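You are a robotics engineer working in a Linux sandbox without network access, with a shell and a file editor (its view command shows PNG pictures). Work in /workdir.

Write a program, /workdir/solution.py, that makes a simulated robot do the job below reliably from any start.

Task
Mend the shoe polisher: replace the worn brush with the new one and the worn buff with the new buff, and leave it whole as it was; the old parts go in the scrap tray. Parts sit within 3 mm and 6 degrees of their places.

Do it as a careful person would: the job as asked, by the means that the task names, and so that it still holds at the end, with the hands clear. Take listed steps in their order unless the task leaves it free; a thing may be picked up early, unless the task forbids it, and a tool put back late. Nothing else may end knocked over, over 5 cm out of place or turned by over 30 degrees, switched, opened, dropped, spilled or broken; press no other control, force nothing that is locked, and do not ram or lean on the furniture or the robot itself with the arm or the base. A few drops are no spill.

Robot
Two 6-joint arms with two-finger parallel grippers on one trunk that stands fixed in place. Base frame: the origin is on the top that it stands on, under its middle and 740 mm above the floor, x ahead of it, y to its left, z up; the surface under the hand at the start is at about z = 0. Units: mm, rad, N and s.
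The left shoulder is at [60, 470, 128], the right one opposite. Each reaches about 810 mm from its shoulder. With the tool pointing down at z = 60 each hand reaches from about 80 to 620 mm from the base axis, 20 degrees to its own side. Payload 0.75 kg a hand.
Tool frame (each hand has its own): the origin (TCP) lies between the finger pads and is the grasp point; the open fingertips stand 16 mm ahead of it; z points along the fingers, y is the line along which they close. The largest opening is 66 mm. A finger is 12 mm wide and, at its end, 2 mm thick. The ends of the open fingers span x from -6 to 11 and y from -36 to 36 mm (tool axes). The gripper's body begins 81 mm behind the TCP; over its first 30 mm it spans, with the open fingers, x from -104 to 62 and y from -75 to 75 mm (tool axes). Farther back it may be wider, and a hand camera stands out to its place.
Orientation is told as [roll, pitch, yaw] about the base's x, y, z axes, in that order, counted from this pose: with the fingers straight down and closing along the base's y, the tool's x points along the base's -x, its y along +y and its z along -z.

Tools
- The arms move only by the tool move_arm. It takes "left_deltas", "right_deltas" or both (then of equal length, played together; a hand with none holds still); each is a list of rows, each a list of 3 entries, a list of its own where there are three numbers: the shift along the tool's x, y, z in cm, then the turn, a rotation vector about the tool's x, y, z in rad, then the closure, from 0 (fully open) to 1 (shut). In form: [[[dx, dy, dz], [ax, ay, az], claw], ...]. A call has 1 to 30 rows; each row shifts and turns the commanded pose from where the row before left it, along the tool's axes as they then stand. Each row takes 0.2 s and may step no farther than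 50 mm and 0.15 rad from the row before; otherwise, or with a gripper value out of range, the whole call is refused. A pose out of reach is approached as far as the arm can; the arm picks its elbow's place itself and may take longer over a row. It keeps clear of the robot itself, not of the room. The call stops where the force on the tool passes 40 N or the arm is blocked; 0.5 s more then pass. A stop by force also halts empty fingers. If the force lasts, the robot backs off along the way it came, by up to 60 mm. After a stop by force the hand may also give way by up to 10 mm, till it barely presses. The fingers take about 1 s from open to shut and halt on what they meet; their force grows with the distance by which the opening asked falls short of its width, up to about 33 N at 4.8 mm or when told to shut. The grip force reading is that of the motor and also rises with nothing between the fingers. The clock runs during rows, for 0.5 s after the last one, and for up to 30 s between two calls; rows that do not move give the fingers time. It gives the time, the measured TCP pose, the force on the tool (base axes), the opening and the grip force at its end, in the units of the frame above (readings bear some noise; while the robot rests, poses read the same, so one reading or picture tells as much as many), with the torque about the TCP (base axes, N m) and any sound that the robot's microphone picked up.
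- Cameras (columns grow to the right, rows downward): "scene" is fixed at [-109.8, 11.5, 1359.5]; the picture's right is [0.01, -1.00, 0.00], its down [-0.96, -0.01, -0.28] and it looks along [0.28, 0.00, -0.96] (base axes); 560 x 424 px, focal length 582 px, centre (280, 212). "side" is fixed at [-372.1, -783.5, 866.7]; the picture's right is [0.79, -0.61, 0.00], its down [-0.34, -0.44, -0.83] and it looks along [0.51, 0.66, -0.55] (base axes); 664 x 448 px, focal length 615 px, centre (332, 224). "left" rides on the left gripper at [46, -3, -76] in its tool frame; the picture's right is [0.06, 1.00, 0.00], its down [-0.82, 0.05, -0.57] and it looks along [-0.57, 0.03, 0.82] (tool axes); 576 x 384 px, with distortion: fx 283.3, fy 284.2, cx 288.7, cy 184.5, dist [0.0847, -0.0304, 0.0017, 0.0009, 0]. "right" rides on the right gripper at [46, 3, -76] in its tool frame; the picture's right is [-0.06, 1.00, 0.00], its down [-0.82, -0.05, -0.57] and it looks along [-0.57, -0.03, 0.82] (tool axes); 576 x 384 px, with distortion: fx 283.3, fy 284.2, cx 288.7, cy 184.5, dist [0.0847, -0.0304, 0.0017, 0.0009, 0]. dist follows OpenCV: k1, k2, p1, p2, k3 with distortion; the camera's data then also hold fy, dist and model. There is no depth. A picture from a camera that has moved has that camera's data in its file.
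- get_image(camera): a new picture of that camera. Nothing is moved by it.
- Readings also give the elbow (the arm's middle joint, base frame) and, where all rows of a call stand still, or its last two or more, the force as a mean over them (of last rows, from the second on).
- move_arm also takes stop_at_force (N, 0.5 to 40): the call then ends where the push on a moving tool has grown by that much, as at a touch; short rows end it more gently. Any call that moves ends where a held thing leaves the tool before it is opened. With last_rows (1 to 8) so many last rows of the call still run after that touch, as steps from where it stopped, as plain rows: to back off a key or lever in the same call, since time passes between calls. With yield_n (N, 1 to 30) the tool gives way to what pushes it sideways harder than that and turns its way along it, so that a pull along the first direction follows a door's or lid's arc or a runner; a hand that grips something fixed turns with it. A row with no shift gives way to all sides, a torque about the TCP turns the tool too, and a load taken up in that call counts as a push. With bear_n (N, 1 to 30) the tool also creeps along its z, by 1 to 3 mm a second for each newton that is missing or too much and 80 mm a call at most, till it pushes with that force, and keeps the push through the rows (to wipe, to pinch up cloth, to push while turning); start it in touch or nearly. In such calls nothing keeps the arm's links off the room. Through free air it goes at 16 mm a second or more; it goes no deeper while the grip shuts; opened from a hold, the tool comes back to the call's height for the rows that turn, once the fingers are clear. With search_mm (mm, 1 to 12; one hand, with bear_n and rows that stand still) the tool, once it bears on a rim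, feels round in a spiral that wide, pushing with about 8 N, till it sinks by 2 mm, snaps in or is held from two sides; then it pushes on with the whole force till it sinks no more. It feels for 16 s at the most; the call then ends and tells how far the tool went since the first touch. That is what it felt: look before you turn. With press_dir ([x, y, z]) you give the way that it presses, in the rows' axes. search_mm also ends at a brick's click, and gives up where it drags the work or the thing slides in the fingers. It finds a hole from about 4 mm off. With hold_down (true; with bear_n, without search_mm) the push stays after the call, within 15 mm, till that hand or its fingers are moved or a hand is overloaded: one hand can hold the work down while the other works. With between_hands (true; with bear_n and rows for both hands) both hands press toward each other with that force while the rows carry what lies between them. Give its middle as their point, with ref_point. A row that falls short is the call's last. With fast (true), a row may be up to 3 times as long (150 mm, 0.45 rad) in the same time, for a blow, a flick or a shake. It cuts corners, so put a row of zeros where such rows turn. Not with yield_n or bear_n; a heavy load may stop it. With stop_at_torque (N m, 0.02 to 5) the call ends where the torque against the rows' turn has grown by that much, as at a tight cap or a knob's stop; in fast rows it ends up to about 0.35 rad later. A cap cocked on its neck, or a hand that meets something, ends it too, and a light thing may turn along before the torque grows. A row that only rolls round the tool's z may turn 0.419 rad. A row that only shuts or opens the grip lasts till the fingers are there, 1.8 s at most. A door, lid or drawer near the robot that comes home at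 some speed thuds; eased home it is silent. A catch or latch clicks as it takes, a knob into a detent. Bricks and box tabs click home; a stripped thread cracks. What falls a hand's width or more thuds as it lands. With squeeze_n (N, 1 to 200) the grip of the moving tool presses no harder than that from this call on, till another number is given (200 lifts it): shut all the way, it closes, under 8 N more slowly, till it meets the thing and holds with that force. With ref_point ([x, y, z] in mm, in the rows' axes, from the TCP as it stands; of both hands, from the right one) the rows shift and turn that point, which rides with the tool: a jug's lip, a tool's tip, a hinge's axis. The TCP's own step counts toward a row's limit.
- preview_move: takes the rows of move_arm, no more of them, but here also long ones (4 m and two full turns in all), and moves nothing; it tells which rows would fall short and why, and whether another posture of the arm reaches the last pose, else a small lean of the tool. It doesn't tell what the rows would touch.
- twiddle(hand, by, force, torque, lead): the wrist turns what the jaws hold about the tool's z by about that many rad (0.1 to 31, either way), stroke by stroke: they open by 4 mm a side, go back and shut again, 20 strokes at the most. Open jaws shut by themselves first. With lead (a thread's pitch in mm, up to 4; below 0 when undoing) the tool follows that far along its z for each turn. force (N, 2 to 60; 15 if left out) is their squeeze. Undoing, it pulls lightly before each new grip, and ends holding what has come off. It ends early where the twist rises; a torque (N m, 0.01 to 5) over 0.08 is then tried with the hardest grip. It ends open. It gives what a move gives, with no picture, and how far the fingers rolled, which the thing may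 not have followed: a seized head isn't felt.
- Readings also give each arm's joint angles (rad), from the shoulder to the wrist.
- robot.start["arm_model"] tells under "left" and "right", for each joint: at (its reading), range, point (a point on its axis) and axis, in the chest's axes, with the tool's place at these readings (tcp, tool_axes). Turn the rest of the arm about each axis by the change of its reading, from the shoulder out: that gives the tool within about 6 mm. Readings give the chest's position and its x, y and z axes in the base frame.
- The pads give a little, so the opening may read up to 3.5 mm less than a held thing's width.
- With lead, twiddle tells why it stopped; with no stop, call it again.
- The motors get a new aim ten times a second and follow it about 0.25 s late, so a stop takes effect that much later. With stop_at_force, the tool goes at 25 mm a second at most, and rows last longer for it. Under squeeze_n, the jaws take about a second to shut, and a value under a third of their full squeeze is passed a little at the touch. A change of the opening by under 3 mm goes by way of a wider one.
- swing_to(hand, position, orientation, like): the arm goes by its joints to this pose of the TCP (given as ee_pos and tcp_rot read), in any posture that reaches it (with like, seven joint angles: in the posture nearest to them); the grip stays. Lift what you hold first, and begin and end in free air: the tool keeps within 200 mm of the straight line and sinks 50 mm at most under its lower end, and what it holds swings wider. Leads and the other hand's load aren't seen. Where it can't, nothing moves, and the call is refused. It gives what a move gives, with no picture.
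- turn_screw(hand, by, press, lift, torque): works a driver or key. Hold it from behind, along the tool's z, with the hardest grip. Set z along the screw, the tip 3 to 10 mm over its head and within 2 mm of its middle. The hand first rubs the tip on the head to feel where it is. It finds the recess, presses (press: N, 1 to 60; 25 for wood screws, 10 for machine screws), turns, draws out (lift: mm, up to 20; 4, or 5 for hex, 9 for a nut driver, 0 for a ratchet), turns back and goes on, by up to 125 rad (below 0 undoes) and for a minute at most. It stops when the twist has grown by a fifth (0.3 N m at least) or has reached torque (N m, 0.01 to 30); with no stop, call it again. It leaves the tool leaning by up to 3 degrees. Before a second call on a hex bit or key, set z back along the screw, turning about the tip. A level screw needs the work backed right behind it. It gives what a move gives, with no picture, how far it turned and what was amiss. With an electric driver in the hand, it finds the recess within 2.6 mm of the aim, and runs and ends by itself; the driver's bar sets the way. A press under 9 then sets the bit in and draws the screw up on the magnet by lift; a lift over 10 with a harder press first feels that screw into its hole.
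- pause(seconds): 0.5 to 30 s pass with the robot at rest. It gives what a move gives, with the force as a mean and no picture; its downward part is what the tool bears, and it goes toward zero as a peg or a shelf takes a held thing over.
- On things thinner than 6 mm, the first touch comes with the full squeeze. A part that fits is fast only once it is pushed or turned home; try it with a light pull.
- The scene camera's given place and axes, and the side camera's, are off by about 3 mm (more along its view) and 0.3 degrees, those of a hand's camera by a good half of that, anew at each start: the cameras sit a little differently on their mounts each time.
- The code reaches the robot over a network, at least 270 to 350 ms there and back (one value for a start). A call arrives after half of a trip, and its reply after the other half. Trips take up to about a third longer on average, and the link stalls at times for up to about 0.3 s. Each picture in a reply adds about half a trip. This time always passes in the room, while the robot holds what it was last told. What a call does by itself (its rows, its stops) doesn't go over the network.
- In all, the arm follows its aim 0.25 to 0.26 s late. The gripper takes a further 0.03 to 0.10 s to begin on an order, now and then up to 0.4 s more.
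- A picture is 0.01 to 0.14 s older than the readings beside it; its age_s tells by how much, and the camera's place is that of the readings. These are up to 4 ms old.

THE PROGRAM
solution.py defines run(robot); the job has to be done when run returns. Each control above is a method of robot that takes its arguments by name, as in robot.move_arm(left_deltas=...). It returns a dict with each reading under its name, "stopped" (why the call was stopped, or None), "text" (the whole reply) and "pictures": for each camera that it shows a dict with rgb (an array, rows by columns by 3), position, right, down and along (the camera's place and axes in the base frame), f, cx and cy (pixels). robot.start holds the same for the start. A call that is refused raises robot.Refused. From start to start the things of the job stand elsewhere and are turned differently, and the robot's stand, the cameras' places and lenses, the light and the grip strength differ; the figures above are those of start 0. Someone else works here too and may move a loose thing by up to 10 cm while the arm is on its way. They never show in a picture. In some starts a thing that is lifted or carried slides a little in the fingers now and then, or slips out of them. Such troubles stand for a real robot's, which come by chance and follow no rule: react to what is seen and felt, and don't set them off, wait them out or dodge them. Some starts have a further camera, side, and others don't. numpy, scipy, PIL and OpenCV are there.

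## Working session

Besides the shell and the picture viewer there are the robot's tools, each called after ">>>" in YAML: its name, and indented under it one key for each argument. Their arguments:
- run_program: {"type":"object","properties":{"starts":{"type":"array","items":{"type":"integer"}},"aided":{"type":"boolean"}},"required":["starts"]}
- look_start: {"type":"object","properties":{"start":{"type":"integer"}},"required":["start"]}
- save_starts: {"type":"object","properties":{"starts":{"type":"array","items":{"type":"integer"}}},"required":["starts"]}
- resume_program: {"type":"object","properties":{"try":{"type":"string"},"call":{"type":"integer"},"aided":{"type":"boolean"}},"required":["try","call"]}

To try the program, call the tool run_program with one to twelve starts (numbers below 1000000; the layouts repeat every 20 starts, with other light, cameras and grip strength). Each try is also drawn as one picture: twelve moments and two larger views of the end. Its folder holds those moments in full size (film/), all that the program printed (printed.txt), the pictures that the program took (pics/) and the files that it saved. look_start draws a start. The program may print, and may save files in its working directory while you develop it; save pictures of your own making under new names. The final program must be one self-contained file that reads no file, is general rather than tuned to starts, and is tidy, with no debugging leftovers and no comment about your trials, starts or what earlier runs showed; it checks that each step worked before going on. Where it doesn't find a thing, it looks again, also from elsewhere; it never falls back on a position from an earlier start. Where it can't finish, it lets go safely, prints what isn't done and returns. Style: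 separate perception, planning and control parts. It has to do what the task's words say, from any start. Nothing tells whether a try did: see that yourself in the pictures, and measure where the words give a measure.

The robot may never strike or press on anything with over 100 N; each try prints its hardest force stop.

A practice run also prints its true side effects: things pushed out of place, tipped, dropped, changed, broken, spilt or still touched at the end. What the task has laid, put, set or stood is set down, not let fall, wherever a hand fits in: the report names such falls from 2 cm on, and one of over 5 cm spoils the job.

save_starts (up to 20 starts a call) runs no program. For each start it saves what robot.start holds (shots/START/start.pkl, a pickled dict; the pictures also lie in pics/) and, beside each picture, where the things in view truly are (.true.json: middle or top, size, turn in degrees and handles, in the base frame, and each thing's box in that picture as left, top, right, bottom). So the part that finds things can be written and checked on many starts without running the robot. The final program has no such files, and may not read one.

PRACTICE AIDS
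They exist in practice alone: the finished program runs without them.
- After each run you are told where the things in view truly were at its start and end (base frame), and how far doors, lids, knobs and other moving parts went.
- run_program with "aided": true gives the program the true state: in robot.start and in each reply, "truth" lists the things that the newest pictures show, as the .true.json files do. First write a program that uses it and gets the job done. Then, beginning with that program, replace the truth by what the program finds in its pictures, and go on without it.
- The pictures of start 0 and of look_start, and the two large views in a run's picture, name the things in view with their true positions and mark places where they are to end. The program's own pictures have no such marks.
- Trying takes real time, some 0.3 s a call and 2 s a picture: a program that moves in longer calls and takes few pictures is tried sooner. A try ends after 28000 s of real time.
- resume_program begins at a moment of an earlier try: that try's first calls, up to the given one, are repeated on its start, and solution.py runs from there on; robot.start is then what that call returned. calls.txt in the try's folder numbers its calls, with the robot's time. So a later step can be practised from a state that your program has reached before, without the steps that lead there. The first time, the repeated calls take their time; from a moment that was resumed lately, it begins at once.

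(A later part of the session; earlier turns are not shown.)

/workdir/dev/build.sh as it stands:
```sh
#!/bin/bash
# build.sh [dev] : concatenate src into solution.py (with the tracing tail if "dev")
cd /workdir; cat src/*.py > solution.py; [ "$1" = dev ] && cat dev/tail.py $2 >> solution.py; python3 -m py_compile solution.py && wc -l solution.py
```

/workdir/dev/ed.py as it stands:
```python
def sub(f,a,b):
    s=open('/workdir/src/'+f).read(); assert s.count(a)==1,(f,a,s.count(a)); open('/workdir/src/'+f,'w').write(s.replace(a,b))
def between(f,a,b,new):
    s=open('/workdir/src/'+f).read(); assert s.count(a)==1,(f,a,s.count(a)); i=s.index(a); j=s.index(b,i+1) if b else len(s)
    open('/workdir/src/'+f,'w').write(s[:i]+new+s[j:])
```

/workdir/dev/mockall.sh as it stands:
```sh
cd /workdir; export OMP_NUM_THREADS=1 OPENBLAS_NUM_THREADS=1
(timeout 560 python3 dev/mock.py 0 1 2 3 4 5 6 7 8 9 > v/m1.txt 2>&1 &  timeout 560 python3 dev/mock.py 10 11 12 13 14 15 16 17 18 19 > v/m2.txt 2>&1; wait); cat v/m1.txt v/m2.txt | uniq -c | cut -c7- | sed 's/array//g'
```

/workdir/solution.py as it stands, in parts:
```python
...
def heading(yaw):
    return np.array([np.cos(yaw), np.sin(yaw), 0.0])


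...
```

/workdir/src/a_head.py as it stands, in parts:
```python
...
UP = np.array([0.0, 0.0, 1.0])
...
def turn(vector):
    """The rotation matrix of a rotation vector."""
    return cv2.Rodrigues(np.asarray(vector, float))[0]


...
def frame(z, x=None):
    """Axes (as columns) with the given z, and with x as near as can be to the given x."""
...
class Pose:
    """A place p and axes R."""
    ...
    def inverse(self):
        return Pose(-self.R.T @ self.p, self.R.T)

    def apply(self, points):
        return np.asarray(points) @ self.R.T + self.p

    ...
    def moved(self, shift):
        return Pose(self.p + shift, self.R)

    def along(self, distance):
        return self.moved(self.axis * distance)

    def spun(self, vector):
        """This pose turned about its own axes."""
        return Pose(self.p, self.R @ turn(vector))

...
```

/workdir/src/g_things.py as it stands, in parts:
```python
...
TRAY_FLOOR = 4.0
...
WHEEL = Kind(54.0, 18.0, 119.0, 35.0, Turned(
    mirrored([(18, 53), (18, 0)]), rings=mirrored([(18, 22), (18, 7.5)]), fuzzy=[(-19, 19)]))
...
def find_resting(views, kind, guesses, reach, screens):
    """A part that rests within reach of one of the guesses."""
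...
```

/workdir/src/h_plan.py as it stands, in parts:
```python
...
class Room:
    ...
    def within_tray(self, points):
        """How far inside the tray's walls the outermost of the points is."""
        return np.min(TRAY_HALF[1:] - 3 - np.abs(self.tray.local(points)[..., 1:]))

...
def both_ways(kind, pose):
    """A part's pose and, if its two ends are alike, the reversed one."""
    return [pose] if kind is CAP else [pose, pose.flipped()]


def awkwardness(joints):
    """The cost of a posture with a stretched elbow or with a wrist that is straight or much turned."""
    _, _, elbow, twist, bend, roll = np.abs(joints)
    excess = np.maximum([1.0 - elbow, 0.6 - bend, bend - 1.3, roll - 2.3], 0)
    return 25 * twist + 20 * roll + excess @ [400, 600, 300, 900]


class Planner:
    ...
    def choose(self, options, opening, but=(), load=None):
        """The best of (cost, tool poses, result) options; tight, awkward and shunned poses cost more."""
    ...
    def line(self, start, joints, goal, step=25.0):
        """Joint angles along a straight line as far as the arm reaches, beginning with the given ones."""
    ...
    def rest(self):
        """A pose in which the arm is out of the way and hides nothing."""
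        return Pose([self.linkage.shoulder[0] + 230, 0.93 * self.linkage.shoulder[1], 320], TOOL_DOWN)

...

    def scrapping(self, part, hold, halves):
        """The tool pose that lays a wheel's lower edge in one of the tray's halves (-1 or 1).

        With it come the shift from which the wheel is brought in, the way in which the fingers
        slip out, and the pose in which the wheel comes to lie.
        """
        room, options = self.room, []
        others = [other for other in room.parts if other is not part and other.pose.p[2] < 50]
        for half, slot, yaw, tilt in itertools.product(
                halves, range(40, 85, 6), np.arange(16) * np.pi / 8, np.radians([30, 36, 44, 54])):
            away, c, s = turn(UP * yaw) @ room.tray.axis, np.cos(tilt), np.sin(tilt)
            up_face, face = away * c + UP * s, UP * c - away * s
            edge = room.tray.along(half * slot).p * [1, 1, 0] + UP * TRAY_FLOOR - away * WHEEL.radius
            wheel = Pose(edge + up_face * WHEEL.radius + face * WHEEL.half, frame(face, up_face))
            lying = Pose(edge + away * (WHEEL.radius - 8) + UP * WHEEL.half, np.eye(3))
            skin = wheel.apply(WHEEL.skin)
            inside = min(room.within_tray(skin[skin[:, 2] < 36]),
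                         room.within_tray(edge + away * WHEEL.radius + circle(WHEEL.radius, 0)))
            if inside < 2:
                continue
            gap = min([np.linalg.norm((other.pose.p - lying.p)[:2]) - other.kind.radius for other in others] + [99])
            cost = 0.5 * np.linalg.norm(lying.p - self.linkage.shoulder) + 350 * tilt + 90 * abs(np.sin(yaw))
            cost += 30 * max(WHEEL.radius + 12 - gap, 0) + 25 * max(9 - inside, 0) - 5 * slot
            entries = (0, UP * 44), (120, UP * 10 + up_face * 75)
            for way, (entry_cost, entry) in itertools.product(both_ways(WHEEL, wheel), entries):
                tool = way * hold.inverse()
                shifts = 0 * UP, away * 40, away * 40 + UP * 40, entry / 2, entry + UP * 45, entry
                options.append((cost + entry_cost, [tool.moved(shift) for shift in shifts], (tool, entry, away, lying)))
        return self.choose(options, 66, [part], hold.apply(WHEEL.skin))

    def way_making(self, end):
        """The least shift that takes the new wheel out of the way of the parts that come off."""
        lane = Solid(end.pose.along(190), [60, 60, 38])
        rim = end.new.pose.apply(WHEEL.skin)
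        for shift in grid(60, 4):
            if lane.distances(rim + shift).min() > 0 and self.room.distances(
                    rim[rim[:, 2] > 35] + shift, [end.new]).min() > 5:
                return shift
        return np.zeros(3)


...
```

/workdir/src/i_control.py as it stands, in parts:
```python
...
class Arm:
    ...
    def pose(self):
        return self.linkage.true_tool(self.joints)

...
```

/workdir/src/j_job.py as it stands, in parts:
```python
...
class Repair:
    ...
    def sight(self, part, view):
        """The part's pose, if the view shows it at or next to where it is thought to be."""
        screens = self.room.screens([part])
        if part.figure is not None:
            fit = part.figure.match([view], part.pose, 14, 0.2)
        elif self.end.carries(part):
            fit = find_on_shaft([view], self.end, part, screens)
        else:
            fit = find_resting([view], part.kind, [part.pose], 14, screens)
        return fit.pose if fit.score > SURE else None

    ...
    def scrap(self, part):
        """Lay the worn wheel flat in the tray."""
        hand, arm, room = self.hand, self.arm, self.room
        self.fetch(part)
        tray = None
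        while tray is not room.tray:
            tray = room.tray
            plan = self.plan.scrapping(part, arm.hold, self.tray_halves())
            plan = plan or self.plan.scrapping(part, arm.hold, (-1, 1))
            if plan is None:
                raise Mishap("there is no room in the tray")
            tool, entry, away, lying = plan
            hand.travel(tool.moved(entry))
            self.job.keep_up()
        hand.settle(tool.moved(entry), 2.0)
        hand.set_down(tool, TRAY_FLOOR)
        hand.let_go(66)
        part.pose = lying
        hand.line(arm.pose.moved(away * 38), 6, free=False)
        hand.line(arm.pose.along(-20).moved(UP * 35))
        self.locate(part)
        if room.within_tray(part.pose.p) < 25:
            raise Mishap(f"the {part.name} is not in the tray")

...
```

```bash
cd /workdir && cat > /tmp/e3.py <<'E'
exec(open('/workdir/dev/ed.py').read())
between('h_plan.py','''    def scrapping(self''','''    def way_making''','''    def scrapping(self, part, hold, halves):
        """The tool pose that sets a wheel into one of the tray's halves (-1 or 1).

        With it come the shift from which the wheel is brought in, the shift by which the fingers
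        slip out, and the pose in which the wheel comes to rest.
        """
        room, options = self.room, []
        others = [other for other in room.parts if other is not part and other.pose.p[2] < 60]
        for half, slot, yaw in itertools.product(halves, range(46, 85, 6), np.arange(16) * np.pi / 8):
            spot = room.tray.along(half * slot).p * [1, 1, 0] + UP * TRAY_FLOOR
            gap = min([np.linalg.norm((other.pose.p - spot)[:2]) - other.kind.radius for other in others] + [99])
            place_cost = 0.5 * np.linalg.norm(spot - self.linkage.shoulder) + 90 * abs(np.sin(yaw)) - 5 * slot
            place_cost += 30 * max(WHEEL.radius + 8 - gap, 0)
            for cost, wheel, entry, out, resting in wheel_layings(spot, turn(UP * yaw) @ room.tray.axis):
                skin = np.vstack([wheel.apply(WHEEL.skin), resting.apply(WHEEL.skin)])
                inside = room.within_tray(skin[skin[:, 2] < 36])
                for way in both_ways(WHEEL, wheel) if inside > 2 else ():
                    tool = way * hold.inverse()
                    shifts = 0 * UP, out, out + UP * 40, entry / 2, entry + UP * 45, entry
                    options.append((place_cost + cost + 25 * max(9 - inside, 0),
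                                    [tool.moved(shift) for shift in shifts], (tool, entry, out, resting)))
        return self.choose(options, 66, [part], hold.apply(WHEEL.skin))

''')
sub('h_plan.py','''def awkwardness(joints):''','''def wheel_layings(spot, away):
    """The ways to leave a wheel on a spot: their cost, its pose, the shifts in and out, its pose at rest.

    At best the wheel's lower edge is set down and the fingers slip out from under it; else it is stood up.
    """
    for tilt in np.radians([30, 36, 44, 54]):
        c, s = np.cos(tilt), np.sin(tilt)
        up_face, face = away * c + UP * s, UP * c - away * s
        wheel = Pose(spot + (up_face - away) * WHEEL.radius + face * WHEEL.half, frame(face, up_face))
        for cost, entry in ((0, UP * 44), (120, UP * 10 + up_face * 75)):
            yield cost + 350 * tilt, wheel, entry, away * 38, Pose(spot + UP * WHEEL.half, np.eye(3))
    for roll in (0, 0.5):
        wheel = Pose(spot + UP * WHEEL.radius, frame(away)).spun(UP * roll)
        yield 2000, wheel, UP * 44, wheel.R[:, 0] * 38, wheel


def awkwardness(joints):''')
sub('j_job.py','tool, entry, away, lying = plan','tool, entry, out, resting = plan')
sub('j_job.py','''        part.pose = lying
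        hand.line(arm.pose.moved(away * 38), 6, free=False)''','''        part.pose = resting
        hand.line(arm.pose.moved(out), 6, free=False)''')
sub('j_job.py','"""Lay the worn wheel flat in the tray."""','"""Lay the worn wheel in the tray."""')
sub('j_job.py','fit = find_resting([view], part.kind, [part.pose], 14, screens)','fit = find_resting([view], part.kind, [part.pose], 20, screens)')
E
python3 /tmp/e3.py; bash dev/mockall.sh | cut -c1-330
```

```text
1 layout 0 [235.  25.] [([403., 326.]), ([ 274., -289.])] survey [9, 9]
1    169 calls 1278 rows 25s cap@92,226 a[6 0] q[-0.7  1.1 -0.7] | spa@205,309 a[-3 -6] q[0.8 1.1 0.8] | bru@404,89 a[ 0 -6] q[0.6 0.9 0.4] | cap@119,-180 a[6 3] q[-1.1  0.8 -1. ] | spa@41,-254 a[6 0] q[-0.6  1.2 -0.6] | buf@404,-39 a[0 6] q[0.6 0.9 0.5]
1 layout 1 [285.  25.] [([387., 355.]), ([ 498., -277.])] survey [9, 9]
1    169 calls 1270 rows 29s cap@155,230 a[-6 -3] q[0.7 1.1 0.8] | spa@40,177 a[ 6 -3] q[-0.9  1.  -0.9] | bru@455,89 a[ 0 -6] q[0.6 1.  0.3] | cap@155,-180 a[-6  3] q[0.8 1.1 0.9] | spa@255,-233 a[-3  6] q[0.9 1.  0.9] | buf@455,-39 a[0 6] q[0.6 1.  0.5]
1 layout 2 [235. -25.] [([349., 215.]), ([ 355., -244.])] survey [9, 9]
1    168 calls 1246 rows 33s cap@119,180 a[ 6 -3] q[-1.1  0.8 -1. ] | spa@205,285 a[-3 -6] q[0.8 1.  0.8] | bru@404,21 a[ 0 -6] q[0.6 0.9 0.5] | cap@92,-227 a[6 0] q[-0.7  1.1 -0.7] | spa@205,-309 a[-3  6] q[0.8 1.1 0.8] | buf@409,-87 a[ 2 -5] q[-0.6  2.1  0.4]
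1 layout 3 [235. -75.] [([225., 252.]), ([ 315., -390.])] survey [8, 9]
1    172 calls 1411 rows 26s cap@41,156 a[ 6 -3] q[-0.9  0.9 -1. ] | spa@67,257 a[6 0] q[-0.6  1.2 -0.7] | bru@404,-10 a[ 0 -6] q[0.5 1.  0.6] | cap@118,-251 a[6 0] q[-0.8  1.1 -0.8] | spa@42,-149 a[6 3] q[-0.9  0.9 -1. ] | buf@404,-139 a[0 6] q[0.7 1.  0.2]
1 layout 4 [235.  25.] [([397., 231.]), ([ 287., -319.])] survey [9, 9]
1    171 calls 1278 rows 29s cap@92,227 a[6 0] q[-0.7  1.1 -0.7] | spa@205,283 a[-3 -6] q[0.8 1.  0.8] | bru@388,8 a[-1 -6] q[0.6 1.  0.4] | cap@119,-180 a[6 3] q[-1.1  0.8 -1. ] | spa@41,-254 a[6 0] q[-0.6  1.2 -0.6] | buf@367,-118 a[1 6] q[0.6 0.8 0.5]
1 layout 5 [235.  25.] [([279., 282.]), ([ 286., -353.])] survey [9, 9]
1    174 calls 1370 rows 30s cap@92,227 a[6 0] q[-0.7  1.1 -0.7] | spa@42,151 a[ 6 -3] q[-0.9  0.9 -1. ] | bru@404,89 a[ 0 -6] q[0.6 0.9 0.4] | cap@119,-180 a[6 3] q[-1.1  0.8 -1. ] | spa@41,-254 a[6 0] q[-0.6  1.2 -0.6] | buf@405,-39 a[0 6] q[0.6 0.9 0.5]
1 layout 6 [285. -25.] [([360., 342.]), ([ 425., -354.])] survey [9, 9]
1    172 calls 1337 rows 36s cap@155,180 a[-6 -3] q[0.8 1.1 0.9] | spa@39,228 a[6 0] q[-0.6  1.2 -0.7] | bru@432,-35 a[ 1 -8] q[1.  0.7 0.2] | cap@154,-230 a[-6  3] q[0.7 1.1 0.8] | spa@40,-177 a[6 3] q[-0.9  1.  -0.9] | buf@442,-177 a[0 6] q[0.7 1.1 0.1]
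1 layout 7 [285.  25.] [([316., 270.]), ([ 338., -319.])] survey [9, 9]
1    181 calls 1357 rows 26s cap@142,178 a[ 6 -3] q[-1.1  0.7 -1.1] | spa@39,226 a[6 0] q[-0.6  1.2 -0.7] | bru@435,4 a[-1 -6] q[0.6 1.1 0.4] | cap@152,-157 a[-3  6] q[1.1 0.7 1.1] | spa@91,-254 a[6 0] q[-0.7  1.1 -0.7] | buf@420,-122 a[1 6] q[0.6 0.9 0.4]
1 layout 8 [235.  25.] [([280., 312.]), ([ 401., -284.])] survey [9, 9]
1    172 calls 1313 rows 30s cap@92,227 a[6 0] q[-0.7  1.1 -0.7] | spa@42,151 a[ 6 -3] q[-0.9  0.9 -1. ] | bru@405,89 a[ 0 -6] q[0.6 0.9 0.4] | cap@105,-180 a[-6  3] q[0.9 1.  0.9] | spa@205,-259 a[-3  6] q[0.9 1.  0.9] | buf@405,-39 a[0 6] q[0.6 0.9 0.5]
1 layout 9 [ 285. -125.] [([384., 216.]), ([ 480., -425.])] survey [6, 9]
1    172 calls 1307 rows 35s cap@154,80 a[-6 -3] q[0.8 1.1 1.1] | spa@101,183 a[-6 -3] q[0.9 1.  0.9] | bru@454,-45 a[ 0 -7] q[0.7 0.9 0.5] | cap@169,-297 a[ 6 -3] q[-0.6  1.2 -0.6] | spa@65,-249 a[6 0] q[-0.7  1.2 -0.7] | buf@455,-189 a[0 6] q[0.7 1.1 0.1]
1 layout 10 [ 285. -125.] [([324., 235.]), ([ 351., -415.])] survey [6, 9]
1    176 calls 1456 rows 42s cap@64,158 a[ 6 -3] q[-1.   0.9 -1. ] | spa@143,259 a[6 0] q[-0.8  1.  -0.8] | SLANT bru@245,68 a[ 6 -6] q[-1.7  0.7  0.7] | cap@116,-248 a[6 0] q[-0.8  1.1 -0.8] | spa@40,-173 a[6 3] q[-0.9  1.  -0.9] | buf@414,-13 a[-4  8] q[1.1 1.3 2.9]
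1 layout 11 [185.  25.] [([191., 312.]), ([ 215., -196.])] survey [9, 9]
1    180 calls 1390 rows 24s cap@68,227 a[6 0] q[-0.7  1.2 -0.7] | spa@44,151 a[ 6 -3] q[-0.9  0.9 -1. ] | bru@341,162 a[-1 -8] q[ 1.2  1.  -0.4] | cap@42,-154 a[6 3] q[-0.9  0.9 -1. ] | spa@69,-254 a[6 0] q[-0.7  1.2 -0.7] | buf@320,9 a[1 6] q[0.4 0.7 0.9]
1 layout 12 [ 285. -125.] [([468., 196.]), ([ 332., -442.])] survey [6, 9]
1    172 calls 1302 rows 32s cap@155,80 a[-6 -3] q[0.8 1.1 1.1] | spa@255,133 a[-3 -6] q[0.9 0.9 1.1] | bru@455,-45 a[ 0 -7] q[0.7 0.9 0.5] | cap@169,-297 a[ 6 -3] q[-0.6  1.2 -0.6] | spa@65,-249 a[6 0] q[-0.7  1.2 -0.7] | buf@454,-189 a[0 6] q[0.7 1.1 0.1]
1 layout 13 [235. -75.] [([262., 226.]), ([ 322., -363.])] survey [8, 9]
1    172 calls 1372 rows 29s cap@40,156 a[ 6 -3] q[-0.9  0.9 -1. ] | spa@93,257 a[6 0] q[-0.7  1.1 -0.7] | bru@405,-10 a[ 0 -6] q[0.5 1.  0.6] | cap@118,-251 a[6 0] q[-0.8  1.1 -0.8] | spa@42,-149 a[6 3] q[-0.9  0.9 -1. ] | buf@404,-139 a[0 6] q[0.7 1.  0.2]
1 layout 14 [285.  25.] [([398., 375.]), ([ 323., -285.])] survey [9, 9]
1    171 calls 1312 rows 26s cap@155,230 a[-6 -3] q[0.7 1.1 0.8] | spa@40,177 a[ 6 -3] q[-0.9  1.  -0.9] | bru@417,138 a[ 1 -6] q[0.6 0.9 0.3] | cap@168,-154 a[6 3] q[-1.1  0.7 -1.2] | spa@65,-228 a[6 0] q[-0.7  1.2 -0.7] | buf@432,11 a[-1  6] q[0.5 1.1 0.5]
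1 layout 15 [285. -25.] [([363., 271.]), ([ 279., -252.])] survey [9, 9]
1    179 calls 1384 rows 35s cap@169,154 a[ 6 -3] q[-1.1  0.7 -1.2] | spa@65,228 a[6 0] q[-0.7  1.2 -0.7] | bru@438,10 a[ 1 -8] q[1.1 0.7 0.1] | cap@142,-178 a[6 3] q[-1.1  0.7 -1.1] | spa@39,-226 a[6 0] q[-0.6  1.2 -0.7] | buf@427,97 a[-1  8] q[0.9 0.9 0.3]
1 layout 16 [285.  25.] [([398., 387.]), ([ 311., -206.])] survey [9, 9]
1    180 calls 1361 rows 36s cap@154,230 a[-6 -3] q[0.7 1.1 0.8] | spa@40,177 a[ 6 -3] q[-0.9  1.  -0.9] | bru@454,89 a[ 0 -6] q[0.6 1.  0.3] | cap@168,-154 a[6 3] q[-1.1  0.7 -1.2] | spa@65,-228 a[6 0] q[-0.7  1.2 -0.7] | buf@455,-39 a[0 6] q[0.6 1.  0.5]
1 layout 17 [285. -25.] [([501., 280.]), ([ 304., -309.])] survey [9, 9]
1    168 calls 1251 rows 31s cap@155,180 a[-6 -3] q[0.8 1.1 0.9] | spa@255,233 a[-3 -6] q[0.9 1.  0.9] | bru@455,39 a[ 0 -6] q[0.6 1.  0.5] | cap@142,-178 a[6 3] q[-1.1  0.7 -1.1] | spa@39,-226 a[6 0] q[-0.6  1.2 -0.7] | buf@455,-89 a[0 6] q[0.6 1.  0.3]
1 layout 18 [235. -75.] [([258., 146.]), ([ 295., -421.])] survey [8, 9]
1    181 calls 1417 rows 30s cap@40,156 a[ 6 -3] q[-0.9  0.9 -1. ] | spa@93,257 a[6 0] q[-0.7  1.1 -0.7] | bru@405,-10 a[ 0 -6] q[0.5 1.  0.6] | cap@118,-251 a[6 0] q[-0.8  1.1 -0.8] | spa@42,-149 a[6 3] q[-0.9  0.9 -1. ] | buf@405,-139 a[0 6] q[0.7 1.  0.2]
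1 layout 19 [285. -75.] [([346., 264.]), ([ 307., -325.])] survey [8, 9]
1    182 calls 1381 rows 29s cap@129,130 a[-6 -3] q[0.8 1.  1. ] | spa@169,230 a[6 0] q[-0.9  1.  -0.9] | bru@416,73 a[ 1 -6] q[0.5 0.8 0.6] | cap@168,-251 a[6 0] q[-0.9  1.  -0.9] | spa@66,-201 a[6 3] q[-0.9  0.9 -0.9] | buf@444,-83 a[1 8] q[ 1.2  0.7 -0.1]
```

```bash
cd /workdir && cat > /tmp/e4.py <<'E'
exec(open('/workdir/dev/ed.py').read())
sub('h_plan.py','''    for tilt in np.radians([30, 36, 44, 54]):
        c, s = np.cos(tilt), np.sin(tilt)
''','''    for tilt_cost, tilt in ((0, 30), (40, 36), (90, 44), (600, 54)):
        c, s, _ = heading(np.radians(tilt))
''')
sub('h_plan.py','yield cost + 350 * tilt, wheel','yield cost + tilt_cost, wheel')
E
python3 /tmp/e4.py; bash dev/mockall.sh | grep -v "^. layout" | sed 's/cap@[^|]*| spa@[^|]*| //g' | cut -c1-200; bash dev/build.sh dev; wc -l solution.py
```

```text
1    169 calls 1289 rows 27s bru@404,104 a[ 0 -7] q[0.9 0.9 0. ] | buf@404,-54 a[0 7] q[0.9 0.8 0.1]
1    169 calls 1282 rows 33s bru@455,104 a[ 0 -7] q[0.9 0.9 0.1] | buf@455,-54 a[0 7] q[0.8 0.9 0.2]
1    169 calls 1254 rows 30s bru@404,-73 a[ 0 -7] q[0.7 0.8 0.5] | buf@404,29 a[0 7] q[0.8 0.8 0.4]
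1    172 calls 1422 rows 26s bru@404,4 a[ 0 -7] q[0.8 0.8 0.3] | buf@404,-154 a[0 7] q[ 0.9  0.9 -0.1]
1    170 calls 1288 rows 27s bru@389,17 a[-1 -7] q[0.9 0.9 0.1] | buf@366,-127 a[1 7] q[1.  0.7 0.1]
1    173 calls 1380 rows 26s bru@404,104 a[ 0 -7] q[0.9 0.9 0. ] | buf@405,-54 a[0 7] q[0.9 0.8 0.1]
1    171 calls 1342 rows 29s bru@432,-35 a[ 1 -8] q[1.  0.7 0.2] | buf@442,-173 a[ 1 -7] q[-0.6  2.1  0.6]
1    180 calls 1369 rows 27s bru@437,19 a[-1 -7] q[0.8 1.  0.2] | buf@422,-147 a[-2  8] q[ 1.   1.2 -0.4]
1    172 calls 1327 rows 25s bru@405,104 a[ 0 -7] q[0.9 0.9 0. ] | buf@405,-54 a[0 7] q[0.9 0.8 0.1]
1    172 calls 1313 rows 30s bru@454,-45 a[ 0 -7] q[0.7 0.9 0.5] | buf@455,-204 a[0 7] q[ 0.9  1.1 -0.2]
1    176 calls 1456 rows 42s SLANT bru@245,68 a[ 6 -6] q[-1.7  0.7  0.7] | buf@414,-13 a[-4  8] q[1.1 1.3 2.9]
1    180 calls 1403 rows 25s bru@341,162 a[-1 -8] q[ 1.2  1.  -0.4] | buf@316,-16 a[1 8] q[ 1.3  0.4 -0.1]
1    172 calls 1312 rows 32s bru@455,-45 a[ 0 -7] q[0.7 0.9 0.5] | buf@449,-213 a[3 7] q[ 1.3  0.7 -0.3]
1    172 calls 1381 rows 25s bru@405,4 a[ 0 -7] q[0.8 0.8 0.3] | buf@404,-154 a[0 7] q[ 0.9  0.9 -0.1]
1    171 calls 1318 rows 25s bru@416,141 a[ 1 -7] q[1.  0.8 0. ] | buf@434,-3 a[-1  7] q[0.8 1.  0.2]
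1    179 calls 1384 rows 30s bru@438,10 a[ 1 -8] q[1.1 0.7 0.1] | buf@427,97 a[-1  8] q[0.9 0.9 0.3]
1    180 calls 1381 rows 28s bru@446,120 a[ 3 -8] q[ 1.7  0.5 -0.5] | buf@455,-54 a[0 7] q[0.8 0.9 0.2]
1    168 calls 1260 rows 29s bru@455,54 a[ 0 -7] q[0.8 0.9 0.2] | buf@455,-104 a[0 7] q[0.9 0.9 0.1]
1    181 calls 1427 rows 25s bru@405,4 a[ 0 -7] q[0.8 0.8 0.3] | buf@405,-154 a[0 7] q[ 0.9  0.9 -0.1]
1    183 calls 1403 rows 32s bru@439,-33 a[ 2 -8] q[1.  0.6 0.3] | buf@420,53 a[-2  8] q[1.  1.  0.1]
2001 solution.py
2001 solution.py
```

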